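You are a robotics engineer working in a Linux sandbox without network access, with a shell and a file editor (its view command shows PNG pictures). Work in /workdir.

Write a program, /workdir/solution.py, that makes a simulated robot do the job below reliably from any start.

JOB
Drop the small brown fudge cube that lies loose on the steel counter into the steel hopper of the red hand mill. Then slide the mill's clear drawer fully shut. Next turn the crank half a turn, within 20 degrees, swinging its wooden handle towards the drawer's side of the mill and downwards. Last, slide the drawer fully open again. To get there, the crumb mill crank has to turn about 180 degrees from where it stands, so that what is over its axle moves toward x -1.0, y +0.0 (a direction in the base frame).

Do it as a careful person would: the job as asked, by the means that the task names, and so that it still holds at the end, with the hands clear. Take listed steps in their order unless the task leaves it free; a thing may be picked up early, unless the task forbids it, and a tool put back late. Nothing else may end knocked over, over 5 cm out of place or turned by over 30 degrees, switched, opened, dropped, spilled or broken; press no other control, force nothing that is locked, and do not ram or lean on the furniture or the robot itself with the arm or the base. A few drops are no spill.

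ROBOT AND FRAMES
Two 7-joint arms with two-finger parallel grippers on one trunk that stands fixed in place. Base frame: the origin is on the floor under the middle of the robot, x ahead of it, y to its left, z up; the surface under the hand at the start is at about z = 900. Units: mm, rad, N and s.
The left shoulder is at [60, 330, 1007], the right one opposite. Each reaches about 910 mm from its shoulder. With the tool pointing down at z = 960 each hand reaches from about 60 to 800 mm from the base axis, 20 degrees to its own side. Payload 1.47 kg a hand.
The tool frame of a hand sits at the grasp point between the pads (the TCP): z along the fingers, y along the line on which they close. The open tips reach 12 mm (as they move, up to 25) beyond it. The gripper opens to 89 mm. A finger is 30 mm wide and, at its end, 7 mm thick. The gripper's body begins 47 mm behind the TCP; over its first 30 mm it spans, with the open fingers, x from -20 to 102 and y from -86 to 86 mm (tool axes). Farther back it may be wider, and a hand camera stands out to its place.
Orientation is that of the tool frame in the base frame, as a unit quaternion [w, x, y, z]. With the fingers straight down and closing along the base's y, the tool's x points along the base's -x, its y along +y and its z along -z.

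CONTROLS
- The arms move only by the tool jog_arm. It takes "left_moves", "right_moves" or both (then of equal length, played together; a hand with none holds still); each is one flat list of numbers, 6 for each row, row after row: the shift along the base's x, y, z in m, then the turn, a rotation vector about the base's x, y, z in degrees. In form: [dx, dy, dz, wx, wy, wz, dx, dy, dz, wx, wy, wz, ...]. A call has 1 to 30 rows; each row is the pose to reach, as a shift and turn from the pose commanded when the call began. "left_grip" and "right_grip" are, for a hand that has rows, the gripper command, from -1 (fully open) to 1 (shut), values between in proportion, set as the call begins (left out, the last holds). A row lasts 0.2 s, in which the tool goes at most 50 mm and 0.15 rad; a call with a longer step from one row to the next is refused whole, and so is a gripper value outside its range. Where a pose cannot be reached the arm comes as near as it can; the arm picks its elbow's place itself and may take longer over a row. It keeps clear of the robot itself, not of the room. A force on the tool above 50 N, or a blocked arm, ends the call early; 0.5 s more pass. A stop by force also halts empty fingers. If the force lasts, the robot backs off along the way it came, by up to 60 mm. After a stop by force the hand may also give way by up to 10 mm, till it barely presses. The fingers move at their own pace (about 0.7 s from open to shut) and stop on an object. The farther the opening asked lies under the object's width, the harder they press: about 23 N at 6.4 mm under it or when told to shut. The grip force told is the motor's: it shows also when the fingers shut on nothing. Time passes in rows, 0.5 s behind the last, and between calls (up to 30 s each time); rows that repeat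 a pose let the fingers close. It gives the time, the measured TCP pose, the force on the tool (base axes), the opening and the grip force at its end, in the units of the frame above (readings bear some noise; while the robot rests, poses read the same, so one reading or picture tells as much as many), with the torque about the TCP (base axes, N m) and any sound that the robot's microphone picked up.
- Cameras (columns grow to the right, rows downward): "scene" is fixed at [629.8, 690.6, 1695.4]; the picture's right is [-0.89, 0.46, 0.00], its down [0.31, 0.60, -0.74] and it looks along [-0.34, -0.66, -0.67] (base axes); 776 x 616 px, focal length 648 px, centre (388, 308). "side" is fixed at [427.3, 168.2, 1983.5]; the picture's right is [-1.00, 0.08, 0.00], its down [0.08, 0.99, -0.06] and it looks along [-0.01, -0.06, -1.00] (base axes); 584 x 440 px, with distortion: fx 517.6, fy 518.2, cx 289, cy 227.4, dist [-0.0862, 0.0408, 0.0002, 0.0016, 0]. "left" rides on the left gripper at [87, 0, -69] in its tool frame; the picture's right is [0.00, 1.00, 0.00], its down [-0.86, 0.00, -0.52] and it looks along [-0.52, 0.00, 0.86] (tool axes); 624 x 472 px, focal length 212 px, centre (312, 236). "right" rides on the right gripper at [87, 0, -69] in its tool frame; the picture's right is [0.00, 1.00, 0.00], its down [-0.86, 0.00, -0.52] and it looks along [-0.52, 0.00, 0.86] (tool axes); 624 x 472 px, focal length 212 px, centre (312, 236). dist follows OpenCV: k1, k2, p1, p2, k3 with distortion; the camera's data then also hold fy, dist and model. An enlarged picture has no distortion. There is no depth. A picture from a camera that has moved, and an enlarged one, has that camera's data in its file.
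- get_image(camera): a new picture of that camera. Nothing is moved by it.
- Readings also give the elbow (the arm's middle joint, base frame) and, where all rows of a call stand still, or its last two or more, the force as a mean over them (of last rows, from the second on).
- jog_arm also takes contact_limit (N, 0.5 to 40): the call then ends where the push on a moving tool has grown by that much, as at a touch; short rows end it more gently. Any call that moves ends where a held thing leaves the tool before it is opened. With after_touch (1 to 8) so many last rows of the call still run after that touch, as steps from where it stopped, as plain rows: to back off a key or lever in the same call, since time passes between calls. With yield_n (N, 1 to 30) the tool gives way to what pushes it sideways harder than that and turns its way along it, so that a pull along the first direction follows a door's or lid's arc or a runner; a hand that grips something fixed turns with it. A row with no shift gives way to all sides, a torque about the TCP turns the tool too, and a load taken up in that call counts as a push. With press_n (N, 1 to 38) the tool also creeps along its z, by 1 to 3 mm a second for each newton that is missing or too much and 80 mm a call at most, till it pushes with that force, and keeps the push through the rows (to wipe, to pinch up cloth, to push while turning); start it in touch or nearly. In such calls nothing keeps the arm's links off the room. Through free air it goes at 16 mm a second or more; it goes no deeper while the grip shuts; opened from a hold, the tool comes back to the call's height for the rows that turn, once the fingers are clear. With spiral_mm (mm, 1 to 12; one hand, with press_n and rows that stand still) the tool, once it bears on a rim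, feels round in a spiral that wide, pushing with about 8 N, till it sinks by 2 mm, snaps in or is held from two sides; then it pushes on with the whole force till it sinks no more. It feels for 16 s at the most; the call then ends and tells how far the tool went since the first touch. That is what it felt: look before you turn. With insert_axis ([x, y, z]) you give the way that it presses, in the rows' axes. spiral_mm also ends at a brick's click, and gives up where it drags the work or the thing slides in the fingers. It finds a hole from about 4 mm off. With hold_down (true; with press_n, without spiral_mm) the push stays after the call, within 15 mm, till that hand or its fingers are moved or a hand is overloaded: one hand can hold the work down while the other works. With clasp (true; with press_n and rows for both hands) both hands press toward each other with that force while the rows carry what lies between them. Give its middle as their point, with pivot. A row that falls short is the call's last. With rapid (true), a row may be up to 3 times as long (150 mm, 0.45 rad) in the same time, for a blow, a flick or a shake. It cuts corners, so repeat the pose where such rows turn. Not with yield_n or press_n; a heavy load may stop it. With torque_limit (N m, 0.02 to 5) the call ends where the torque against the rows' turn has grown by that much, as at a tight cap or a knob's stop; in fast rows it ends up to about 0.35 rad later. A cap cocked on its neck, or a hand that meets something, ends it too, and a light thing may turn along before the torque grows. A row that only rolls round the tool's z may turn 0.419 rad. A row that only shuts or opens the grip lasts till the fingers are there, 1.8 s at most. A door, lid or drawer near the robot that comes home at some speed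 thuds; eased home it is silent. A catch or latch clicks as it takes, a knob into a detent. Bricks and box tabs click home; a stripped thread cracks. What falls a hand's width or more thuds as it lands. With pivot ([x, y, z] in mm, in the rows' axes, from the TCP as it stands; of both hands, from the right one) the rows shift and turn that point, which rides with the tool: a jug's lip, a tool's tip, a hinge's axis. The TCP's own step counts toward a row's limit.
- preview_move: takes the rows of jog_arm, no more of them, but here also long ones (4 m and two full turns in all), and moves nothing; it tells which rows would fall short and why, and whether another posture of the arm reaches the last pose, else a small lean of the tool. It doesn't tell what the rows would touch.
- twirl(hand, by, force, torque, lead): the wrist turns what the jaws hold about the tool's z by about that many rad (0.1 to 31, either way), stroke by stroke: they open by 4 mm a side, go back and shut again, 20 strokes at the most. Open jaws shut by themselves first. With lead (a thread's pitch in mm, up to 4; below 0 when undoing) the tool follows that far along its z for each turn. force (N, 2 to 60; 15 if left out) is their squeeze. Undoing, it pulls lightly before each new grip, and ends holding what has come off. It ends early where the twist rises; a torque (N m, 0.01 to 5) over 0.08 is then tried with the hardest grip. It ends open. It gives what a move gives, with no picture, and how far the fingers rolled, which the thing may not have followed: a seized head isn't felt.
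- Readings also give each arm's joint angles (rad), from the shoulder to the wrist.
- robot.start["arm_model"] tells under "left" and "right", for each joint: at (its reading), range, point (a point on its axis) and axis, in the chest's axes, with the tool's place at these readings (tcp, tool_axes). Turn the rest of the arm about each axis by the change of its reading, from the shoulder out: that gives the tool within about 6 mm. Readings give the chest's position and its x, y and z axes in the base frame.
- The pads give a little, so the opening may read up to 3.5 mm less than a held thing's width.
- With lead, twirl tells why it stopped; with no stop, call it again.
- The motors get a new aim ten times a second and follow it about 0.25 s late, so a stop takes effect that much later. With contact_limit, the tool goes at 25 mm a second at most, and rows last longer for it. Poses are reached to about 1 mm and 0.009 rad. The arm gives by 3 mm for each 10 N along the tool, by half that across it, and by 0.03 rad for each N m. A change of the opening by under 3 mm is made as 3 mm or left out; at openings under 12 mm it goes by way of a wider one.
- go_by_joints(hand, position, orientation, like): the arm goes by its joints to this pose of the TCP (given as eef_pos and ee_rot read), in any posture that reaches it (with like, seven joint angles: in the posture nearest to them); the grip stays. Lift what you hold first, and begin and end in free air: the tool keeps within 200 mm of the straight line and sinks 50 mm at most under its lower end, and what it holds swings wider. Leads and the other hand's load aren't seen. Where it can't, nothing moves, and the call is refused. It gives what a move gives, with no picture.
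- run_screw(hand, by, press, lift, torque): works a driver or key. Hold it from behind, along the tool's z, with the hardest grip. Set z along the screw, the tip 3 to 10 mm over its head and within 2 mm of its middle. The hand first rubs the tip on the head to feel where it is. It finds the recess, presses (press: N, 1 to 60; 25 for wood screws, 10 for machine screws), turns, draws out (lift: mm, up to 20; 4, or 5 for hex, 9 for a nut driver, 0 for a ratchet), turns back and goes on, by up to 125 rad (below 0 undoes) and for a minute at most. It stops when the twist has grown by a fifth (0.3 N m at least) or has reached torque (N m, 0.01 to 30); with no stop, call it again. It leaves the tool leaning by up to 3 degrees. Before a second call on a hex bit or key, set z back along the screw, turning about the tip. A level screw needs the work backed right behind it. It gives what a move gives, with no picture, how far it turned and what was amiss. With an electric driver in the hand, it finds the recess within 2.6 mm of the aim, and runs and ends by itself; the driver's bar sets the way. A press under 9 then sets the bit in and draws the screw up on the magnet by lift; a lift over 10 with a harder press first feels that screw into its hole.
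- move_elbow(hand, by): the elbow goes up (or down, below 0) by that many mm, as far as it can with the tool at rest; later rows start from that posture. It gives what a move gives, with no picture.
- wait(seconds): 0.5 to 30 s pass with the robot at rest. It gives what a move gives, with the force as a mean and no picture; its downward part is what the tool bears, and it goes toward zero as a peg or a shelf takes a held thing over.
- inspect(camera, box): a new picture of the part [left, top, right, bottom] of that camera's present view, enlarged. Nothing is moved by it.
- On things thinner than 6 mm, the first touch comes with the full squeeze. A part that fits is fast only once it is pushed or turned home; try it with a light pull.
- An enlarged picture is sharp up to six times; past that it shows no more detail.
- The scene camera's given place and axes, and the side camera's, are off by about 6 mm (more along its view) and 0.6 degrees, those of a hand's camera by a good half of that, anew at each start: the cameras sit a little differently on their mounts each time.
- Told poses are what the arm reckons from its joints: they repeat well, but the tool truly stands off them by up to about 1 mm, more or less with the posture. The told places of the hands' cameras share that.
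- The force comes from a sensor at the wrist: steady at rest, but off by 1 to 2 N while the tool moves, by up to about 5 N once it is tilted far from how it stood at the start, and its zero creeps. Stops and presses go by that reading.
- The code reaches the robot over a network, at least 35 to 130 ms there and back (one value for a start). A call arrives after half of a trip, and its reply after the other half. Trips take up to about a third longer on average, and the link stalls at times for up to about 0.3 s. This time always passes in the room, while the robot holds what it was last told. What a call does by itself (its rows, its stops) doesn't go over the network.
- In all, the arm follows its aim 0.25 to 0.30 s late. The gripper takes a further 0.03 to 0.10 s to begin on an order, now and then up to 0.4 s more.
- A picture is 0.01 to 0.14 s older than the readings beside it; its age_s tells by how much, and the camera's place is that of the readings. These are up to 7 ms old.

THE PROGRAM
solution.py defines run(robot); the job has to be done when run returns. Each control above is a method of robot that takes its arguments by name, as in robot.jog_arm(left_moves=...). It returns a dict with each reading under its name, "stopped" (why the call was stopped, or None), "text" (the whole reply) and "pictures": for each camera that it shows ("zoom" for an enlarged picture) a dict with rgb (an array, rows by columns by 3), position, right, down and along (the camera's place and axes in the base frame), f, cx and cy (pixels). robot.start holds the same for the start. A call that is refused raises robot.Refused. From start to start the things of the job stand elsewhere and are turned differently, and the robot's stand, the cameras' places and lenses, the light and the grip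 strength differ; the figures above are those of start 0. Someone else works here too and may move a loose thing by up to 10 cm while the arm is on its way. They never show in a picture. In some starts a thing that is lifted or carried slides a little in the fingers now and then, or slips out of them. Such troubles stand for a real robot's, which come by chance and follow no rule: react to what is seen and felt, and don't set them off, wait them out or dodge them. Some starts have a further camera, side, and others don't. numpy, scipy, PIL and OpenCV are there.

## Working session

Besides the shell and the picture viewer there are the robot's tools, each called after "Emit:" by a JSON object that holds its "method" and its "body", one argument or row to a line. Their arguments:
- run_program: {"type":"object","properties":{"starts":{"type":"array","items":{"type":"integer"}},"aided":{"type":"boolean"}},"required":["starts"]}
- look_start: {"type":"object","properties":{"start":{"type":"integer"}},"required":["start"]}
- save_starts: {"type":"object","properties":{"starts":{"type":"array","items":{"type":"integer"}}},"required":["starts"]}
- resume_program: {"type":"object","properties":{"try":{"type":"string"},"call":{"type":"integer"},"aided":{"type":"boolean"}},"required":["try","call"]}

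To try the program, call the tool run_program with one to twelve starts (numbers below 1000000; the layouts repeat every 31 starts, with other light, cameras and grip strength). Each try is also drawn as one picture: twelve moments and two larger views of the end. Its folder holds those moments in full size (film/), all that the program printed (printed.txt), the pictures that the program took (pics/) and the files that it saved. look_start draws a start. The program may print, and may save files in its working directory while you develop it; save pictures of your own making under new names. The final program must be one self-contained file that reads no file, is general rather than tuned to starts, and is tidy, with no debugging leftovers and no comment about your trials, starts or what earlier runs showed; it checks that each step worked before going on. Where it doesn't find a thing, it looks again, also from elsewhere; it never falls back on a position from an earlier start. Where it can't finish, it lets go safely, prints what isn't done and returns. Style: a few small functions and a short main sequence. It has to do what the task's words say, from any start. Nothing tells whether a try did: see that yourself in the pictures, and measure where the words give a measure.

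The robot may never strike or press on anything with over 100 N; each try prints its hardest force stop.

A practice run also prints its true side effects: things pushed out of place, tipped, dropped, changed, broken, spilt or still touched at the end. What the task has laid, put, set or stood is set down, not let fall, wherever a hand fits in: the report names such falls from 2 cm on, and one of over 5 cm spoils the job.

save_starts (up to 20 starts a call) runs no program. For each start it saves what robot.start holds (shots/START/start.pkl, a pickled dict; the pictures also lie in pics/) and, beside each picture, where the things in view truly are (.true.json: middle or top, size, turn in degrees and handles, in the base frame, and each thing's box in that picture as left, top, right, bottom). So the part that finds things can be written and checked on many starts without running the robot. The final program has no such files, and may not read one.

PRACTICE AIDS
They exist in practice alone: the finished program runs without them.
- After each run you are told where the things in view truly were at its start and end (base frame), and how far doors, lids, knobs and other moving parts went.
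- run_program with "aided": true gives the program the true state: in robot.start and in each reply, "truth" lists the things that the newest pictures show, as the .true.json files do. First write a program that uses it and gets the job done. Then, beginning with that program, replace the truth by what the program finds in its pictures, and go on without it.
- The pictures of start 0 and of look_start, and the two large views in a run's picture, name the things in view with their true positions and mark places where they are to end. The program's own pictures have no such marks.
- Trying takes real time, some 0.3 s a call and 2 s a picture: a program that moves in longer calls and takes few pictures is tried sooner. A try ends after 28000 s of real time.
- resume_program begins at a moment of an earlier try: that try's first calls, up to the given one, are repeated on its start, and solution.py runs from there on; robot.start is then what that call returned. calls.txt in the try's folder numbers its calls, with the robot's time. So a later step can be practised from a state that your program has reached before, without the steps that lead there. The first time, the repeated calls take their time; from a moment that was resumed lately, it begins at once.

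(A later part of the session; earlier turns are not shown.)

```bash
cd /workdir; wc -l main.py; cat main.py
```

```text
757 main.py
"""Drop the fudge cube into the hand mill, shut the drawer, crank half a turn, open the drawer.

Lengths are in mm and angles in degrees, but for joint angles (rad). The mill's frame stands on
the counter under the hopper, with the drawer on its -x side and the crank on its -y side.
"""
from collections import namedtuple
from itertools import product

import cv2
import numpy as np
from scipy.ndimage import map_coordinates
from scipy.optimize import minimize
from scipy.spatial.transform import Rotation

def dev(*a): print(*a, file=open("log.txt", "a"))  # DEV
X, Y, Z = np.eye(3)
COUNTER = 900.0
TRAVEL_HEIGHT = COUNTER + 290
HOVER = 85
TRIES = 10

# The mill, in its own frame. Boxes are (lowest corner, highest corner).
BODY = [((-80, -80, 0), (80, 80, 10)), ((-70, -73, 0), (70, 73, 162)),
        ((-58, -62, 160), (-50, 62, 235)), ((50, -62, 160), (58, 62, 235)),
        ((-58, -62, 160), (58, -54, 235)), ((-58, 54, 160), (58, 62, 235))]
DRAWER = [((-197, -60, 0), (-70, 60, 78))]
CRANK = [((-12, -170, 115), (12, -73, 212))]
WHOLE_MILL = BODY + DRAWER + CRANK
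SCREWS = np.array([(-66.3, y, z) for z in (145, 100) for y in (-61, 61)], float)
RED_POINTS = np.array(list(product((-55, 0, 55), (-58, 0, 58), (20, 60, 100, 140))), float)
HOPPER_FLOOR = 165
BAR_SHUT, BAR_OPEN, BAR_HEIGHT = -100, -190, 50
AXLE_HEIGHT, CRANK_RADIUS, HANDLE_RADIUS, HANDLE_SPAN = 130, 70, 11, (-167, -103)
CUBE_SIZES = ((22, 22, 16), (22, 16, 22))

# The hand, in the tool frame. Balls are (x, y, z, radius), with the fingers PICK_OPENING apart.
PICK_OPENING, HOOK_OPENING, FINGER_REACH = 38, 25, 24
WRIST_SETBACK, WRIST_REACH = 247, 715
CAMERA_PLACE = np.array([87, 0, -69])
VIEW_AHEAD = [132, 0, 492, 272]
FINGERS = np.array([(x, s * y, z, r) for s in (-1, 1) for x, y, z, r in (
    (-12, 23, 20, 4), (12, 23, 20, 4), (0, 26, 9, 9), (-7, 29, -18, 10), (7, 29, -18, 10))], float)
HAND = np.array([(x, s * y, z, r) for s in (-1, 1) for x, y, z, r in (
    (0, 45, -35, 9), (0, 60, -47, 9), (-12, 40, -56, 11), (12, 40, -56, 11), (0, 26, -74, 27),
    (0, 19, -108, 34), (0, 5, -150, 44), (0, 0, -195, 45), (0, 0, -250, 50),
    (-45, 7, -90, 16), (-45, 7, -110, 16), (60, 0, -103, 12), (94, 0, -78, 24))], float)
OPEN_HAND = np.vstack([FINGERS, HAND])
SHUT_HAND = np.vstack([FINGERS - np.sign(FINGERS) * [0, PICK_OPENING / 2, 0, 0], HAND])

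Cube = namedtuple("Cube", "match place yaw size")


class Setback(Exception):
    """A step did not go as it should; it may be tried again."""


# ---------------------------------------------------------------- geometry

def turn(axis, degrees):
    return Rotation.from_rotvec(np.radians(degrees) * np.asarray(axis, float))


def fingers_down(yaw):
    """The tool pointing down; at yaw 0 its camera is on the -x side, at -90 on the +y side."""
    return turn(Z, yaw) * turn(Y, 180)


class Pose(namedtuple("Pose", "p r")):
    """A place and an orientation, in the base frame unless it is put into another with *."""

    def at(self, points):
        return self.p + np.asarray(points, float) @ self.r.as_matrix().T

    def local(self, points):
        return (points - self.p) @ self.r.as_matrix()

    def shifted(self, shift):
        return Pose(self.p + shift, self.r)

    def back(self, distance):
        return Pose(self.at([0, 0, -distance]), self.r)

    def raised(self):
        return Pose(np.r_[self.p[:2], max(self.p[2], TRAVEL_HEIGHT)], self.r)

    def __mul__(self, other):
        return Pose(self.at(other.p), self.r * other.r)


def holding(point, place, r):
    """The tool pose of orientation r that has this point of the tool frame at that place."""
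    return Pose(np.asarray(place, float) - r.apply(point), r)


def steps_along(poses, step):
    """Evenly spaced poses on the straight lines from the first pose through the others."""
    steps = []
    for a, b in zip(poses, poses[1:]):
        shift, twist = b.p - a.p, (b.r * a.r.inv()).as_rotvec()
        count = int(max(np.linalg.norm(shift) / step, np.linalg.norm(twist) / 0.13)) + 1
        steps += [Pose(a.p + shift * k, Rotation.from_rotvec(twist * k) * a.r)
                  for k in np.arange(1, count + 1) / count]
    return steps


def balls_at(pose, balls):
    return np.c_[pose.at(balls[:, :3]), balls[:, 3]]


def gap_to(mill, boxes, balls):
    """The least distance between these balls and these boxes of the mill."""
    low, high = np.array(boxes, float).transpose(1, 0, 2)
    centres = mill.local(balls[:, :3])[:, None]
    outside = np.linalg.norm(centres - np.clip(centres, low, high), axis=2)
    return (outside - balls[:, 3:]).min()


def gap_along(mill, hand, first, last):
    """The least distance between the mill and a hand that goes straight from one pose to the other."""
    balls = balls_at(first, hand)
    shifts = np.linspace(0, np.r_[last.p - first.p, 0], 9)
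    return gap_to(mill, WHOLE_MILL, np.vstack(balls + shifts[:, None]))


# ---------------------------------------------------------------- pictures

def project(pic, points):
    """Column and row of points in a picture; far outside it for points behind the camera."""
    rays = points - pic["position"]
    depth = np.maximum(rays @ pic["along"], 1.0)
    return np.stack([pic["cx"] - 0.5 + pic["f"] * (rays @ pic["right"]) / depth,
                     pic["cy"] - 0.5 + pic["f"] * (rays @ pic["down"]) / depth], axis=-1)


def on_level(pic, pixel, height):
    """The point at this height that a pixel shows."""
    ray = (pic["along"] * pic["f"] + pic["right"] * (pixel[0] + 0.5 - pic["cx"])
           + pic["down"] * (pixel[1] + 0.5 - pic["cy"]))
    return pic["position"] + ray * (height - pic["position"][2]) / min(ray[2], -1e-6)


def sample(pic, image, points):
    return map_coordinates(image, np.moveaxis(project(pic, points)[..., ::-1], -1, 0), order=1)


def hsv(pic):
    """Hue (-180 to 180), saturation and brightness, with the greys' colour cast taken out."""
    rgb = cv2.GaussianBlur(pic["rgb"].astype(np.float32) / 255, (0, 0), 0.7)
    top, bottom = rgb.max(axis=2), rgb.min(axis=2)
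    greys = rgb[(top - bottom < 0.2 * top) & (top > 0.3) & (top < 0.9)]
    if len(greys):
        cast = np.median(greys, axis=0)
        rgb *= cast.mean() / cast
    hue, saturation, value = cv2.split(cv2.cvtColor(rgb, cv2.COLOR_RGB2HSV))
    return (hue + 180) % 360 - 180, saturation, value


def redness(pic):
    hue, saturation, value = hsv(pic)
    return saturation * (abs(hue + 2) < 14) * (value > 0.15)


def brown(pic, least_saturation):
    hue, saturation, value = hsv(pic)
    return ((hue > 11) & (hue < 46) & (saturation > least_saturation) & (value > 0.1)).astype("uint8")


def outline_match(pic, mask, corners):
    """The mask's share inside the outline of a convex solid, less its share just outside."""
    hull = cv2.convexHull(project(pic, corners).astype(np.float32))[:, 0]
    middle = hull.mean(axis=0)
    side = int(min(1.5 * np.ptp(hull, axis=0).max(), 600)) + 3
    patch = cv2.getRectSubPix(mask * 255, (side, side), tuple(middle)) / 255
    inner, outer = (cv2.fillConvexPoly(np.zeros((side, side), "uint8"),
                                       np.int32(16 * ((hull - middle) * k + (side - 1) / 2)), 1, shift=4) > 0
                    for k in (0.95, 1.45))
    ring = outer & ~inner
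    return patch[inner].mean() - patch[ring].sum() / max(ring.sum(), 1)


def red_votes(pics, places):
    """For each place, how much of a mill standing there would look red in the pictures."""
    points = places[:, None] + RED_POINTS
    return sum(sample(pic, np.float32(redness(pic) > 0.4), points).mean(axis=1) for pic in pics)


def mill_roughly(pics):
    places = np.array(list(product(range(250, 950, 10), range(-600, 600, 10), [COUNTER])))
    votes = red_votes(pics, places)
    return Pose(places[votes > votes.max() - 0.05].mean(axis=0), turn(Z, 0)) if votes.max() > 0.4 else None


def mill_by_screws(pic):
    """The mill's pose from the four bare screws in its red front, or None."""
    red = cv2.GaussianBlur(np.minimum(redness(pic), 0.5), (0, 0), 1.5)
    rings = np.array([turn(X, angle).apply(radius * Z) for radius in (2, 6) for angle in range(0, 360, 45)])

    def contrast(x_y_z_yaw):
        """How much redder than each screw's head the paint is on each side of it."""
        points = Pose(x_y_z_yaw[:3], turn(Z, x_y_z_yaw[3])).at(SCREWS[:, None] + rings)
        heads, paint = np.split(sample(pic, red, points), 2, axis=1)
        return paint - heads.mean(axis=1, keepdims=True)

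    _, _, stats, centres = cv2.connectedComponentsWithStats(np.uint8(red < 0.25), connectivity=4)
    holes = [on_level(pic, centre, COUNTER + SCREWS[0, 2]) for centre in centres[stats[:, cv2.CC_STAT_AREA] < 400]]
    fits = []
    for a, b in product(holes, repeat=2):
        yaw = np.degrees(np.arctan2(a[0] - b[0], b[1] - a[1]))
        if abs(yaw) < 45 and abs(np.linalg.norm(b - a) - 2 * SCREWS[1, 1]) < 8:
            first = np.r_[a - turn(Z, yaw).apply(SCREWS[0]), yaw]
            fit = minimize(lambda v: -contrast(v).mean(), first, method="Nelder-Mead",
                           options={"initial_simplex": first + np.eye(5, 4), "xatol": 0.05}).x
            fits.append((np.sort(contrast(fit))[:, :5].mean(axis=1).min(), *fit))
    dev("mill", np.round(sorted(fits)[::-1][:1], 2).tolist())  # DEV
    match, x, y, z, yaw = max(fits, default=np.zeros(5))
    return Pose(np.array([x, y, COUNTER]), turn(Z, yaw)) if match > 0.15 and abs(z - COUNTER) < 12 else None


def cube_corners(place, yaw, size):
    return place + turn(Z, yaw).apply(np.array(list(product((-0.5, 0.5), repeat=3))) * size)


def brown_blobs(pic, height):
    """The brown mask, and where its blobs of about the cube's area would lie at this height."""
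    mask = cv2.morphologyEx(brown(pic, 0.36), cv2.MORPH_CLOSE, np.ones((3, 3), "uint8"))
    _, _, stats, centres = cv2.connectedComponentsWithStats(mask)
    blobs = []
    for area, centre in zip(stats[1:, cv2.CC_STAT_AREA], centres[1:]):
        place = on_level(pic, centre, height)
        outline = cv2.convexHull(project(pic, cube_corners(place, 20, CUBE_SIZES[0])).astype(np.float32))
        if area > 15 and 0.3 < area / (cv2.contourArea(outline) + 1) < 1.8:
            blobs.append(centre)
    return mask, blobs


def cubes_in(pic, mill):
    """What could be the cube on the counter in this picture, the best match first."""
    mask, blobs = brown_blobs(pic, COUNTER + 8)
    cubes = []
    for centre in blobs:
        fits = []
        for size in CUBE_SIZES:
            place = on_level(pic, centre, COUNTER + size[2] / 2)
            if np.linalg.norm(place - mill.p) < 700 and abs(mill.local(place)[:2]).max() > 80:
                fits += [Cube(outline_match(pic, mask, cube_corners(place, yaw, size)), place, yaw, size)
                         for yaw in range(0, 90 if size[0] == size[1] else 180, 4)]
        cubes += sorted(fits, key=lambda cube: -cube.match)[:1]
    dev("cubes", [(round(float(c.match), 2), c.place.round().tolist(), c.yaw, c.size[1]) for c in sorted(cubes, key=lambda c: -c.match)[:3]])  # DEV
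    return sorted((cube for cube in cubes if cube.match > 0.5), key=lambda cube: -cube.match)


def cube_in_hopper(pic, mill):
    """Whether a good part of the cube's area, in square mm, is brown on the hopper's floor."""
    floor = mill.at(list(product(range(-38, 39), range(-42, 43), [HOPPER_FLOOR + 8])))
    dev("hopper", sample(pic, brown(pic, 0.36), floor).sum())  # DEV
    return sample(pic, brown(pic, 0.36), floor).sum() > 220


def on_crank_circle(angle, y, radius=CRANK_RADIUS):
    return AXLE_HEIGHT * Z + y * Y + turn(-Y, angle).apply(radius * Z)


def crank_angle(pic, mill):
    """How far the wooden handle stands from the top, towards the drawer's side, or None."""
    mask = brown(pic, 0.2)
    rim = np.array([turn(Y, a).apply(HANDLE_RADIUS * Z) for a in range(0, 360, 30)])
    match, angle = max((outline_match(pic, mask, mill.at(np.vstack(
        [on_crank_circle(angle, y) + rim for y in HANDLE_SPAN]))), angle) for angle in range(-90, 270, 2))
    dev("crank", round(match, 2), angle)  # DEV
    return angle if match > 0.35 else None


def rooms_around(pic, cube):
    """Two functions that tell how far points are, seen from above, from dark things and from any edge."""
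    half = 160
    grid = np.stack(np.meshgrid(*[np.arange(-half, half + 1.0)] * 2, [-cube.size[2] / 2], indexing="ij"), -1)
    value, red = (sample(pic, image, cube.place + grid[:, :, 0]) for image in (hsv(pic)[2], redness(pic)))
    value = cv2.GaussianBlur(cv2.morphologyEx(value, cv2.MORPH_OPEN, np.ones((7, 7))), (0, 0), 1.5)
    away = np.linalg.norm(grid[:, :, 0, :2], axis=2)
    bare = np.median(value[(away > 24) & (away < 45)])
    unknown = (away > 24) & (cv2.dilate(red, np.ones((13, 13))) < 0.4)

    def room_from(things):
        room = cv2.distanceTransform(np.uint8(~(things & unknown)), cv2.DIST_L2, 5)
        return lambda points: map_coordinates(room, (points - cube.place)[:, :2].T + half, order=1)

    return room_from(value < 0.5 * bare), room_from(np.hypot(*np.gradient(value)) > 0.035 * bare)


# ---------------------------------------------------------------- one arm

class Arm:
    """One arm: its readings, its moves, and a model of its joints to check routes beforehand."""

    def __init__(self, robot, name):
        self.robot, self.name = robot, name
        self.side = 1 if name == "left" else -1
        model, chest = robot.start["arm_model"][name], np.array(robot.start["chest position"])
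        self.model_angles, self.ranges = np.array(model["at"]), np.array(model["range"])
        self.points, self.axes = model["point"] + chest, np.array(model["axis"])
        self.model_tool = Pose(model["tcp"] + chest, Rotation.from_matrix(np.transpose(model["tool_axes"])))
        self.home = Pose(np.array([300, 330 * self.side, 1300.0]), fingers_down(90 * self.side))
        self.read(robot.start)

    def read(self, reply):
        self.joints = np.array(reply[f"{self.name}_joint angles"])
        self.width, self.squeeze = reply[f"{self.name}_gripper_width"], reply[f"{self.name}_gripper_force"]
        self.pose = self.aim = Pose(np.array(reply[f"{self.name}_eef_pos"]),
                                    Rotation.from_quat(np.roll(reply[f"{self.name}_ee_rot"], -1)))
        dev("  ", self.name[0], reply["t"], self.pose.p, "F", reply[f"{self.name}_ft_force"], "w", self.width, self.squeeze, "q", self.joints.round(2), (reply["stopped"] or "")[:90])  # DEV

    def look(self):
        return self.robot.inspect(camera=self.name, box=VIEW_AHEAD)["pictures"]["zoom"]

    def move(self, route, step=40, opening=None, touch=None):
        """Follow the route; with touch (N), only until so much push is felt. True if it got there."""
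        options = {} if touch is None else {"contact_limit": touch}
        if opening is not None:
            options[f"{self.name}_grip"] = float(np.clip(1 - opening / 44.5, -1, 1))
        steps = steps_along([self.aim, *route], step)
< truncated lines 323-441 >
...p) < 20 and abs(across) > 0.9 and along > 0.9


def ways_down(arm, mill, hand, goal):
    """Routes that end along the fingers at a low pose, coming from straight above or from nearer the robot."""
    hover = goal.back(HOVER)
    for nearer in (0, 150):
        high = hover.shifted(-nearer * X).raised()
        if gap_along(mill, hand, high, hover) > 14:
            yield [arm.pose.raised(), high, hover, goal]


def pick_routes(arm, mill, cube, rooms):
    """Routes down to the cube, the most upright, square and roomy first."""
    rated = []
    for yaw, skew, tilt, roll in product(range(0, 360, 90), (0, -16, 16, -32, 32, 45),
                                         range(-30, 51, 10), range(-20, 21, 10)):
        if roll and abs(skew) + abs(roll) > 30:
            continue
        grasp = grasp_pose(cube, cube.yaw + yaw + skew, tilt, roll)
        gap = gap_along(mill, OPEN_HAND, grasp.back(HOVER), grasp)
        if gap > 3:
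            balls = balls_at(grasp, OPEN_HAND)
            lows = (balls[balls[:, 2] - balls[:, 3] < COUNTER + height] for height in (75, 58))
            dark_gap, edge_gap = ((room(low[:, :3]) - low[:, 3]).min() for room, low in zip(rooms, lows))
            cost = (0.3 * abs(tilt) + 0.7 * abs(roll) + skew ** 2 / 28 + (grasp.r * arm.home.r.inv()).magnitude()
                    - min(gap, 14) - min(dark_gap, 15) - 0.4 * min(edge_gap, 10))
            rated.append((cost, grasp))
    for _, grasp in sorted(rated, key=lambda pair: pair[0]):
        yield from ways_down(arm, mill, OPEN_HAND, grasp)


def drag_routes(arm, mill, cube):
    """Routes that bring the shut fingertips just over the cube's top, and from there away from the mill."""
    away = mill.r.apply([0, np.copysign(45, mill.local(cube.place)[1]), 0])
    for outward, lean, bearing, yaw in product((0, 0.1), range(0, 41, 10), range(0, 360, 30), range(0, 360, 30)):
        r = turn(Z, bearing) * turn(Y, lean) * fingers_down(yaw)
        lowest = np.sign(r.inv().apply(-Z).round(2)) * [15, 7, FINGER_REACH]
        over = holding(lowest, cube.place + outward * away + (cube.size[2] / 2 + 8) * Z, r)
        if gap_along(mill, SHUT_HAND, over.back(HOVER), over.shifted(-8 * Z)) > 4:
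            yield from ([*route, over.shifted(away)] for route in ways_down(arm, mill, SHUT_HAND, over))


def carry_routes(arm, mill, side):
    """Routes up beside the mill, away from the open drawer, and down into the hopper's mouth."""
    yaws = sorted(range(0, 271, 30),
                  key=lambda yaw: (arm.leaning(mill.p, 0, yaw) * arm.pose.r.inv()).magnitude())
    for lean, drop in ((0, 18), (15, 18), (15, 28), (22, 28), (30, 18), (30, 28), (40, 28), (35, 38), (50, 38)):
        for (x, y), yaw in product(((0, 160), (-90, 150), (-40, 220), (-170, 190)), yaws):
            r = arm.leaning(mill.p, lean, yaw)
            inside = holding([0, 0, 19], mill.at([0, 0, HOPPER_FLOOR + 8 + drop]), r)
            above = inside.shifted((58 - drop) * Z).back(40)
            yield [above.shifted(mill.r.apply([x, side * y, 0])), above, inside]


def reaches_hopper(arm, mill):
    return arm.choose(([arm.pose.raised(), *route[1:]] for route in carry_routes(arm, mill, 1)), mill)


def drawer_routes(arm, mill, entry, end, height):
    """Routes that set one fingertip down at entry and slide it along the runner to end."""
    for slant, lean in product((0, 15, -15, 25, -25), (40, 45, 35, 50)):
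        r = turn(-Y, lean) * fingers_down(90 * arm.side) * turn(Y, slant)
        tip = [-slant / 3, -arm.side * HOOK_OPENING / 2, FINGER_REACH]
        start, stop = (mill * holding(tip, [x, 0, height], r) for x in (entry, end))
        yield [start.back(45), start, stop, stop.back(70)]


def crank_routes(mill, start, end):
    """Routes on which the shut fingertips follow the handle round its circle, pushing it."""
    lag = 15 * np.sign(end - start)
    angles = [*np.linspace(start - 2 * lag, end - 0.8 * lag, int(abs(end - start) / 6) + 4), end - 1.6 * lag]
    for lean, slant in ((10, 40), (20, 35), (30, 30), (35, 25)):
        r = turn(-Y, lean) * turn(X, slant) * fingers_down(-90)
        arc = [mill * holding([-10.5, 0, 19.6], on_crank_circle(angle, -140, CRANK_RADIUS + 3), r)
               for angle in angles]
        yield [arc[0].back(80), *arc, arc[-1].back(110)]


# ---------------------------------------------------------------- the job

def take_cube(arm, grasp):
    """Go down round the cube and close, a little further each time, until it is gently held."""
    arm.go([grasp], step=5, touch=5)
    slope = abs(grasp.r.apply(Y)[2])
    opening = 29 + 4 * slope
    arm.move([grasp.shifted(-7 * slope * Z)] * 3, step=0.5, opening=opening, touch=3)
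    while arm.squeeze < 2.5:
        if arm.squeeze > 0.6:
            arm.grip(opening + 4)  # a small change of the opening has to go by way of a wider one
            opening -= 0.9
        else:
            opening -= 3.05
        if opening < 11:
            raise Setback("the fingers missed the cube")
        arm.grip(opening)


def put_back(arm, grasp):
    """Set the held cube down where it was taken from."""
    hover = grasp.back(HOVER)
    if arm.pose.p[2] > hover.p[2] + 20:
        arm.move([arm.pose.raised(), hover.raised(), hover], step=25)
    arm.move([grasp], step=5, touch=4)
    arm.grip(PICK_OPENING)


class Job:
    def __init__(self, robot):
        self.robot = robot
        self.left, self.right = Arm(robot, "left"), Arm(robot, "right")
        self.overview = [pic for pic in robot.start["pictures"].values() if "dist" not in pic]
        self.mill = mill_roughly(self.overview)
        self.tried_grasps = []
        self.crank_goal = None
        self.drawer_is_shut = False
        self.felt_offset = 0.0

    def park(self):
        self.left.park()
        self.right.park()

    def nearest_first(self, place):
        return sorted((self.left, self.right), key=lambda arm: np.linalg.norm(place - arm.points[0]))

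    def assign(self, arms, routes_of, to_touch=False):
        """The first arm that can follow one of its routes, with that route, or None; the other arm is parked."""
        for arm in arms:
            route = arm.choose(routes_of(arm), self.mill, to_touch)
            if route:
                (self.right if arm is self.left else self.left).park()
                return arm, route
        return None

    def look_round(self, *cameras):
        return [self.robot.get_image(camera=name)["pictures"][name] for name in cameras]

    def view_from_front(self, eye):
        """A close picture from this place of the mill's frame, or None."""
        route = self.mill and self.right.choose(front_views(self.right, self.mill, eye), self.mill)
        if route:
            self.right.go(route)
        return route and self.right.look()

    def view_from_above(self, place, distance):
        """The arm that now looks down on the place, or None."""
        arm, route = self.assign(self.nearest_first(place), lambda arm: top_views(arm, place, distance)) or (None, None)
        if arm:
            arm.go(route)
        return arm

    def locate_mill(self):
        """Find the mill afresh by its screws, corrected by what the touch on the shut drawer has told."""
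        for eye in ((-280, 30, 300), (-290, 0, 370), (-250, 40, 340)):
            self.park()
            expected, pic = self.mill, self.view_from_front(eye)
            found = pic and mill_by_screws(pic)
            if found and np.linalg.norm(found.p - expected.p) < 40:
                self.mill = found.shifted(found.r.apply(self.felt_offset * X))
                return
            self.mill = found or mill_roughly(self.look_round("scene", "left", "right")) or expected
        raise Setback("the mill was not found")

    def hopper_is_fed(self):
        arm = self.view_from_above(self.mill.at([0, 0, HOPPER_FLOOR]), 195)
        return cube_in_hopper(need(arm, "the hopper is out of reach").look(), self.mill)

    def find_cube(self):
        """The cube as seen from above, with that picture: at the likely places first, then all round."""
        pics, self.overview = self.overview or self.look_round("scene", "left", "right"), None
        sightings = [cube for pic in pics for cube in cubes_in(pic, self.mill)]
        likely = sorted(sightings, key=lambda cube: -sum(
            other.match ** 4 for other in sightings if np.linalg.norm(other.place - cube.place) < 30))
        places = [cube.place for cube in likely[:3]] + [self.mill.at([x, y, 8]) for x, y in (
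            (-60, 190), (120, 170), (-100, 420), (-150, -170), (100, -170))]
        for _ in range(10):
            if not places:
                break
            place = places.pop(0)
            arm = self.view_from_above(place, 350)
            if arm:
                pic = arm.look()
                for cube in cubes_in(pic, self.mill)[:1] or cubes_in(*self.look_round(arm.name), self.mill)[:1]:
                    if np.linalg.norm(cube.place - place) > 45:
                        places.insert(0, cube.place)
                    elif cube.match > 0.77:
                        return cube, pic
        raise Setback("the cube was not found")

    def draw_aside(self, cube):
        """Draw the cube away from the mill with the fingertips lightly on its top."""
        arm, (*approach, over, aside) = need(
            self.assign(self.nearest_first(cube.place), lambda arm: drag_routes(arm, self.mill, cube), to_touch=True),
            "the cube is out of reach")
        dev("drag", arm.name, over.p.round(1), over.r.apply(Z).round(2), over.r.apply(X).round(2))  # DEV
        arm.go(approach, opening=0)
        arm.go([over], step=5, touch=3)
        arm.move([over.shifted(-14 * Z)], step=0.8, touch=2)
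        down = (arm.pose.p[2] - over.p[2] - 1.6) * Z
        arm.go([over.shifted(down), aside.shifted(down)], step=4, touch=8)
        arm.go([aside], step=4)

    def hover_over_cube(self):
        """Bring an arm that also reaches the hopper over the cube; give the arm and a grasp not yet tried."""
        cube, pic = self.find_cube()
        rooms = rooms_around(pic, cube)
        choice = self.assign(
            (arm for arm in self.nearest_first(cube.place) if reaches_hopper(arm, self.mill)),
            lambda arm: (route for route in pick_routes(arm, self.mill, cube, rooms)
                         if not any(alike(route[-1], tried) for tried in self.tried_grasps)))
        if choice is None:
            self.draw_aside(cube)
            raise Setback("the cube could not be taken where it lay, and was drawn aside")
        arm, (*approach, grasp) = choice
        self.tried_grasps.append(grasp)
        dev("grasp", arm.name, grasp.p.round(1), grasp.r.apply(Z).round(2), grasp.r.apply(X).round(2))  # DEV
        arm.go(approach, opening=PICK_OPENING)
        for seen in cubes_in(arm.look(), self.mill):
            shift = (seen.place - cube.place) * [1, 1, 0]
            if np.linalg.norm(shift) < 14:
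                return arm, grasp.shifted(shift) if seen.match > 0.7 else grasp
        raise Setback("the cube is no longer where it was")

    def feed_hopper(self):
        self.locate_mill()
        if self.tried_grasps and self.hopper_is_fed():
            return
        arm, grasp = self.hover_over_cube()
        routes = carry_routes(arm, self.mill, np.sign(self.mill.local(grasp.p)[1]))
        beside, above, inside = need(arm.choose(routes, self.mill), "there is no way into the hopper")
        dev("carry", inside.p.round(1), inside.r.apply(Z).round(2), inside.r.apply(X).round(2))  # DEV
        take_cube(arm, grasp)
        try:
            arm.go([grasp.back(HOVER), beside, above], step=25)
            arm.go([inside], step=5, touch=6)
        except Setback:
            if arm.holds():
                put_back(arm, grasp)
            raise
        arm.grip(arm.width + 8)
        arm.go([above])
        if not self.hopper_is_fed():
            raise Setback("the cube is not in the hopper")

    def slide_drawer(self, entry, end, height):
        """Slide the drawer to its stop with one fingertip; give how far beyond end the stop was felt."""
        self.locate_mill()
        arm, (above, start, stop, _) = need(
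            self.assign((self.right, self.left), lambda arm: drawer_routes(arm, self.mill, entry, end, height),
                        to_touch=True), "the drawer is out of reach")
        way = self.mill.r.apply(X) * np.sign(end - entry)
        arm.go([above], opening=HOOK_OPENING)
        arm.go([start], step=5, touch=5)
        arm.move([stop.shifted(-12 * way)], step=5, touch=6)
        stopped = not arm.move([stop.shifted(12 * way)], step=0.8, touch=4)
        miss = (arm.pose.p - stop.p) @ way
        dev("drawer miss", round(miss, 1), stopped)  # DEV
        slack = stop.shifted((miss - 5) * way)
        arm.go([slack], step=2.5)
        arm.go([slack.back(70)], step=15)
        if not stopped or abs(miss) > 10:
            raise Setback("the drawer did not meet its stop")
        return miss

    def shut_drawer(self):
        self.felt_offset += self.slide_drawer(BAR_OPEN - 24, BAR_SHUT - 10, BAR_HEIGHT - 12)
        self.drawer_is_shut = True

    def open_drawer(self):
        if not self.drawer_is_shut:
            self.shut_drawer()
        self.drawer_is_shut = False
        self.slide_drawer(BAR_SHUT + 17, BAR_OPEN + 12, BAR_HEIGHT - 6)

    def read_crank(self):
        for eye in ((-130, -120, 370), (-190, -130, 350)):
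            pic = self.view_from_front(eye)
            angle = pic and crank_angle(pic, self.mill)
            if angle is not None:
                return angle
        raise Setback("the crank's handle was not found")

    def turn_crank(self):
        self.locate_mill()
        arm, angle = self.right, self.read_crank()
        if self.crank_goal is None:
            self.crank_goal = angle + 180
        if abs(angle - self.crank_goal) > 10:
            above, behind, *arc, clear = need(
                arm.choose(crank_routes(self.mill, angle, self.crank_goal), self.mill, to_touch=True),
                "the crank is out of reach")
            arm.go([above], opening=0)
            arm.go([behind], step=5, touch=5)
            arm.go(arc, step=5, touch=12)
            arm.go([clear])
            if abs(self.read_crank() - self.crank_goal) > 10:
                raise Setback("the crank is not at half a turn")


def succeeds(job, step):
    for _ in range(TRIES):
        try:
            step()
            return True
        except (Setback, job.robot.Refused) as trouble:
            print(f"{step.__name__}: {trouble}")
            dev(f"!! {step.__name__}: {trouble}")  # DEV
            job.park()
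    return False


def run(robot):
    job = Job(robot)
    job.park()
    steps = [job.feed_hopper, job.shut_drawer, job.turn_crank, job.open_drawer]
    while steps and succeeds(job, steps[0]):
        steps.pop(0)
    job.park()
    print("Not done: " + ", ".join(step.__name__ for step in steps) if steps else "Done.")
```

```bash
cd /workdir; ls runs | tail -30; cat rep.py; diff main.py solution.py && echo same
```

```text
014_start35
014_start36
014_start37
014_start38
014_start39
014_start41
014_start43
014_start46
014_start48
014_start49
015_start0
015_start6
016_start0
016_start6
017_start100
017_start63
017_start65
017_start67
017_start69
017_start71
017_start75
017_start76
017_start78
017_start79
017_start81
017_start82
018_start0
018_start1
019_start75
020_start69
import sys,glob,re,os
for d in sorted(glob.glob(f'runs/{sys.argv[1]}_*'),key=lambda d:int(d.split('start')[1])):
    if len(sys.argv)>2 and d.split('start')[1] not in sys.argv[2:]: continue
    print('==',d); prev=''; out=[]
    for l in open(d+'/log.txt'):
        l=l.rstrip()
        if l.startswith('  '):
            w=re.search(r' w (\S+) (\S+)',l); F=re.search(r'F (\[.*?\])',l).group(1)
            if 'stopped in' in l and not abs(float(w.group(1))-25)<1: out.append('\n  STOP '+l[3:40]+F+l[l.index('stopped in'):][:75]+'\n')
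            elif 10<float(w.group(1))<24 : out.append(f'w{w.group(1)}/{w.group(2)}')
            elif float(w.group(1))<1 and max(map(abs,eval(F)))>2.5: out.append('F'+F.replace(' ',''))
        elif l.startswith('!!'): out.append('\n  '+l+'\n')
        elif l.startswith('cubes'): out.append('c'+' '.join(re.findall(r'\((0\.\d+),',l)[:2]))
        elif l.startswith('mill'): out.append('m'+l[7:11])
        else: out.append(re.sub(r'\s+',' ',l))
    print(' | '.join(out))
same
```

```bash
cd /workdir; sed -n 315,450p main.py
```

```text
    def move(self, route, step=40, opening=None, touch=None):
        """Follow the route; with touch (N), only until so much push is felt. True if it got there."""
        options = {} if touch is None else {"contact_limit": touch}
        if opening is not None:
            options[f"{self.name}_grip"] = float(np.clip(1 - opening / 44.5, -1, 1))
        steps = steps_along([self.aim, *route], step)
        for first in range(0, len(steps), 30):
            rows = steps[first:first + 30]
            options[f"{self.name}_moves"] = [float(v) for row in rows for v in np.r_[
                (row.p - self.aim.p) / 1000, (row.r * self.aim.r.inv()).as_rotvec(degrees=True)]]
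            reply = self.robot.jog_arm(**options)
            self.read(reply)
            if reply["stopped"] or np.linalg.norm(self.pose.p - rows[-1].p) > 5:
                return False
            self.aim = rows[-1]
        return True

    def go(self, route, **options):
        if not self.move(route, **options):
            raise Setback(f"the {self.name} arm was stopped on its way")

    def grip(self, opening):
        self.move([self.aim] * 3, opening=opening)

    def holds(self):
        return self.squeeze > 1.2 and self.width > 10

    def park(self):
        """Rise over everything and go home, elbow up and with room for the wrist to turn."""
        if self.pose.p[2] < TRAVEL_HEIGHT - 10:
            upright = -self.pose.r.apply(Z)[2]
            self.move([self.aim.back((TRAVEL_HEIGHT - self.pose.p[2]) / max(upright, 0.5))])
        if np.linalg.norm(self.pose.p - self.home.p) > 10 or abs(self.joints[6] + 1.57) > 0.5:
            self.read(self.robot.go_by_joints(
                hand=self.name, position=self.home.p.tolist(),
                orientation=np.roll(self.home.r.as_quat(), 1).tolist(), like=[0, -0.4, 0, 1.4, 0, 2.2, -1.57]))

    def linkage(self, joints):
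        """The tool's pose, and a point on each joint's axis with its direction."""
        turns = Rotation.from_rotvec(self.axes * (joints - self.model_angles)[:, None]).as_matrix()
        r, shift, points, axes = np.eye(3), np.zeros(3), [], []
        for joint_turn, point, axis in zip(turns, self.points, self.axes):
            points.append(r @ point + shift)
            axes.append(r @ axis)
            r, shift = r @ joint_turn, shift + r @ (point - joint_turn @ point)
        return Pose(shift, Rotation.from_matrix(r)) * self.model_tool, np.array(points), np.array(axes)

    def solve(self, pose, joints):
        """Joint angles near the given ones that reach the pose with some to spare, or None."""
        for _ in range(12):
            tool, points, axes = self.linkage(joints)
            error = np.r_[(pose.p - tool.p) / 300, (pose.r * tool.r.inv()).as_rotvec()]
            if np.linalg.norm(error) < 0.003:
                spare = min((joints - self.ranges[:, 0]).min(), (self.ranges[:, 1] - joints).min())
                straight = joints[3] < 0.6 or joints[5] < 0.25
                return joints if spare > 0.15 and not straight else None
            jacobian = np.c_[np.cross(axes, tool.p - points) / 300, axes].T
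            joints = joints + jacobian.T @ np.linalg.solve(jacobian @ jacobian.T + 1e-3 * np.eye(6), error)
        return None

    def can_follow(self, route, mill, boxes, hand):
        if any(np.linalg.norm(pose.back(WRIST_SETBACK).p - self.points[0]) > WRIST_REACH for pose in route):
            return False
        joints = self.joints
        for pose in steps_along([self.pose, *route], 30):
            joints = self.solve(pose, joints)
            if joints is None:
                return False
            points = self.linkage(joints)[1]
            forearm = np.c_[np.linspace(points[3], points[5], 6), np.full(6, 55)]
            if gap_to(mill, boxes, np.vstack([balls_at(pose, hand), forearm])) < 3:
                return False
            if (pose.at(HAND[:, :3])[:, 2] - HAND[:, 3]).min() < COUNTER + 15:
                return False
        return True

    def choose(self, routes, mill, to_touch=False):
        """The first of the routes that is within reach and keeps clear of the mill, or None.

        With to_touch, the fingers and the mill's moving parts need not keep clear.
        """
        boxes, hand = (BODY, HAND) if to_touch else (WHOLE_MILL, OPEN_HAND)
        return next((route for route in routes if self.can_follow(route, mill, boxes, hand)), None)

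    def leaning(self, place, lean, yaw):
        """Fingers down, leant towards the shoulder; yaw turns the camera from there inwards."""
        away = place - self.points[0]
        bearing = np.degrees(np.arctan2(away[1], away[0]))
        return turn(Z, bearing) * turn(-Y, lean) * fingers_down(yaw * self.side)


# ---------------------------------------------------------------- routes

def need(thing, lack):
    if thing is None:
        raise Setback(lack)
    return thing


def top_views(arm, place, distance):
    """Routes to poses from which the hand's camera looks down on a place."""
    for lean, yaw in product((0, 15, 30, 45), (90, 50, 130)):
        eye = place - distance * arm.leaning(place, lean / 3, yaw).apply(Z)
        r = arm.leaning(place, lean, yaw)
        yield [arm.pose.raised(), holding(CAMERA_PLACE - 25 * X, eye, r).raised()]


def front_views(arm, mill, eye):
    """Routes to poses with the hand's camera at this place of the mill's frame, looking ahead."""
    for lean in (30, 40, 20):
        yield [arm.pose.raised(), mill * holding(CAMERA_PLACE, eye, turn(-Y, lean) * fingers_down(-90))]


def grasp_pose(cube, yaw, tilt, roll):
    """Fingers astride the cube, their lowest corner just over the counter."""
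    r = fingers_down(yaw) * turn(X, roll) * turn(Y, tilt)
    tips = r.apply([(x, y, FINGER_REACH) for x in (-15, 15) for y in (-26, 26)])
    pose = holding([-tilt / 4, 0, 17], cube.place, r)
    return Pose(np.r_[pose.p[:2], COUNTER + 2.5 - tips[:, 2].min()], r)


def alike(a, b):
    """Whether two grasps put the fingers in much the same places."""
    across, along = np.sum(a.r.apply([Y, Z]) * b.r.apply([Y, Z]), axis=1)
    return np.linalg.norm(a.p - b.p) < 20 and abs(across) > 0.9 and along > 0.9


def ways_down(arm, mill, hand, goal):
    """Routes that end along the fingers at a low pose, coming from straight above or from nearer the robot."""
    hover = goal.back(HOVER)
    for nearer in (0, 150):
        high = hover.shifted(-nearer * X).raised()
        if gap_along(mill, hand, high, hover) > 14:
            yield [arm.pose.raised(), high, hover, goal]
```

Emit:
{"method": "resume_program", "body": {
  "try": "runs/017_start69",
  "call": 35
}}

```text
start 69: the program ran to its end; ended at 292 s after 108 calls; force stops 0; side effects: none; picture: runs/021_start69/film.png
truly, at the start (base frame, mm): fudge piece middle [735.0, -100.0, 908.0], turned 87.0 degrees; crumb mill hopper top [730.0, -230.0, 1065.0], turned -90.0 degrees; crumb mill drawer middle [626.0, -230.0, 939.0], slid to 90.0 (shut 0.0, open 90.0); crumb mill crank middle [730.0, -244.0, 1036.0], turned to 0.0 degrees (shut 0.0, open 360.0)
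truly, at the end (base frame, mm): crumb mill hopper top [737.0, -231.0, 1065.0], turned -92.0 degrees; crumb mill drawer middle [634.0, -227.0, 939.0], slid to 89.8 (shut 0.0, open 90.0); crumb mill crank middle [737.0, -245.0, 1024.0], turned to 182.5 degrees (shut 0.0, open 360.0)
truly, parts that move: crumb mill drawer slides from 0 (shut) to 90 (open) mm: 90 at the start, -0 to 90 on the way, 89.8 at the end; crumb mill crank turns from 0 (shut) to 360 (open) degrees: 0 at the start, 0 to 182.5 on the way, 182.5 at the end; induction plate heat dial turns from 210 (shut) to 0 (open) degrees: 210 at the start, 210 to 210 on the way, 210 at the end; citrus press lever turns from 80 (shut) to 0 (open) degrees: 80 at the start, 80 to 80 on the way, 80 at the end; whisk drawer slides from 0 (shut) to 595 (open) mm: 0 at the start, 0 to 0 on the way, 0 at the end
feed_hopper: the cube is no longer where it was
feed_hopper: the cube could not be taken where it lay, and was drawn aside
feed_hopper: the right arm was stopped on its way
shut_drawer: the drawer did not meet its stop
Done.
```

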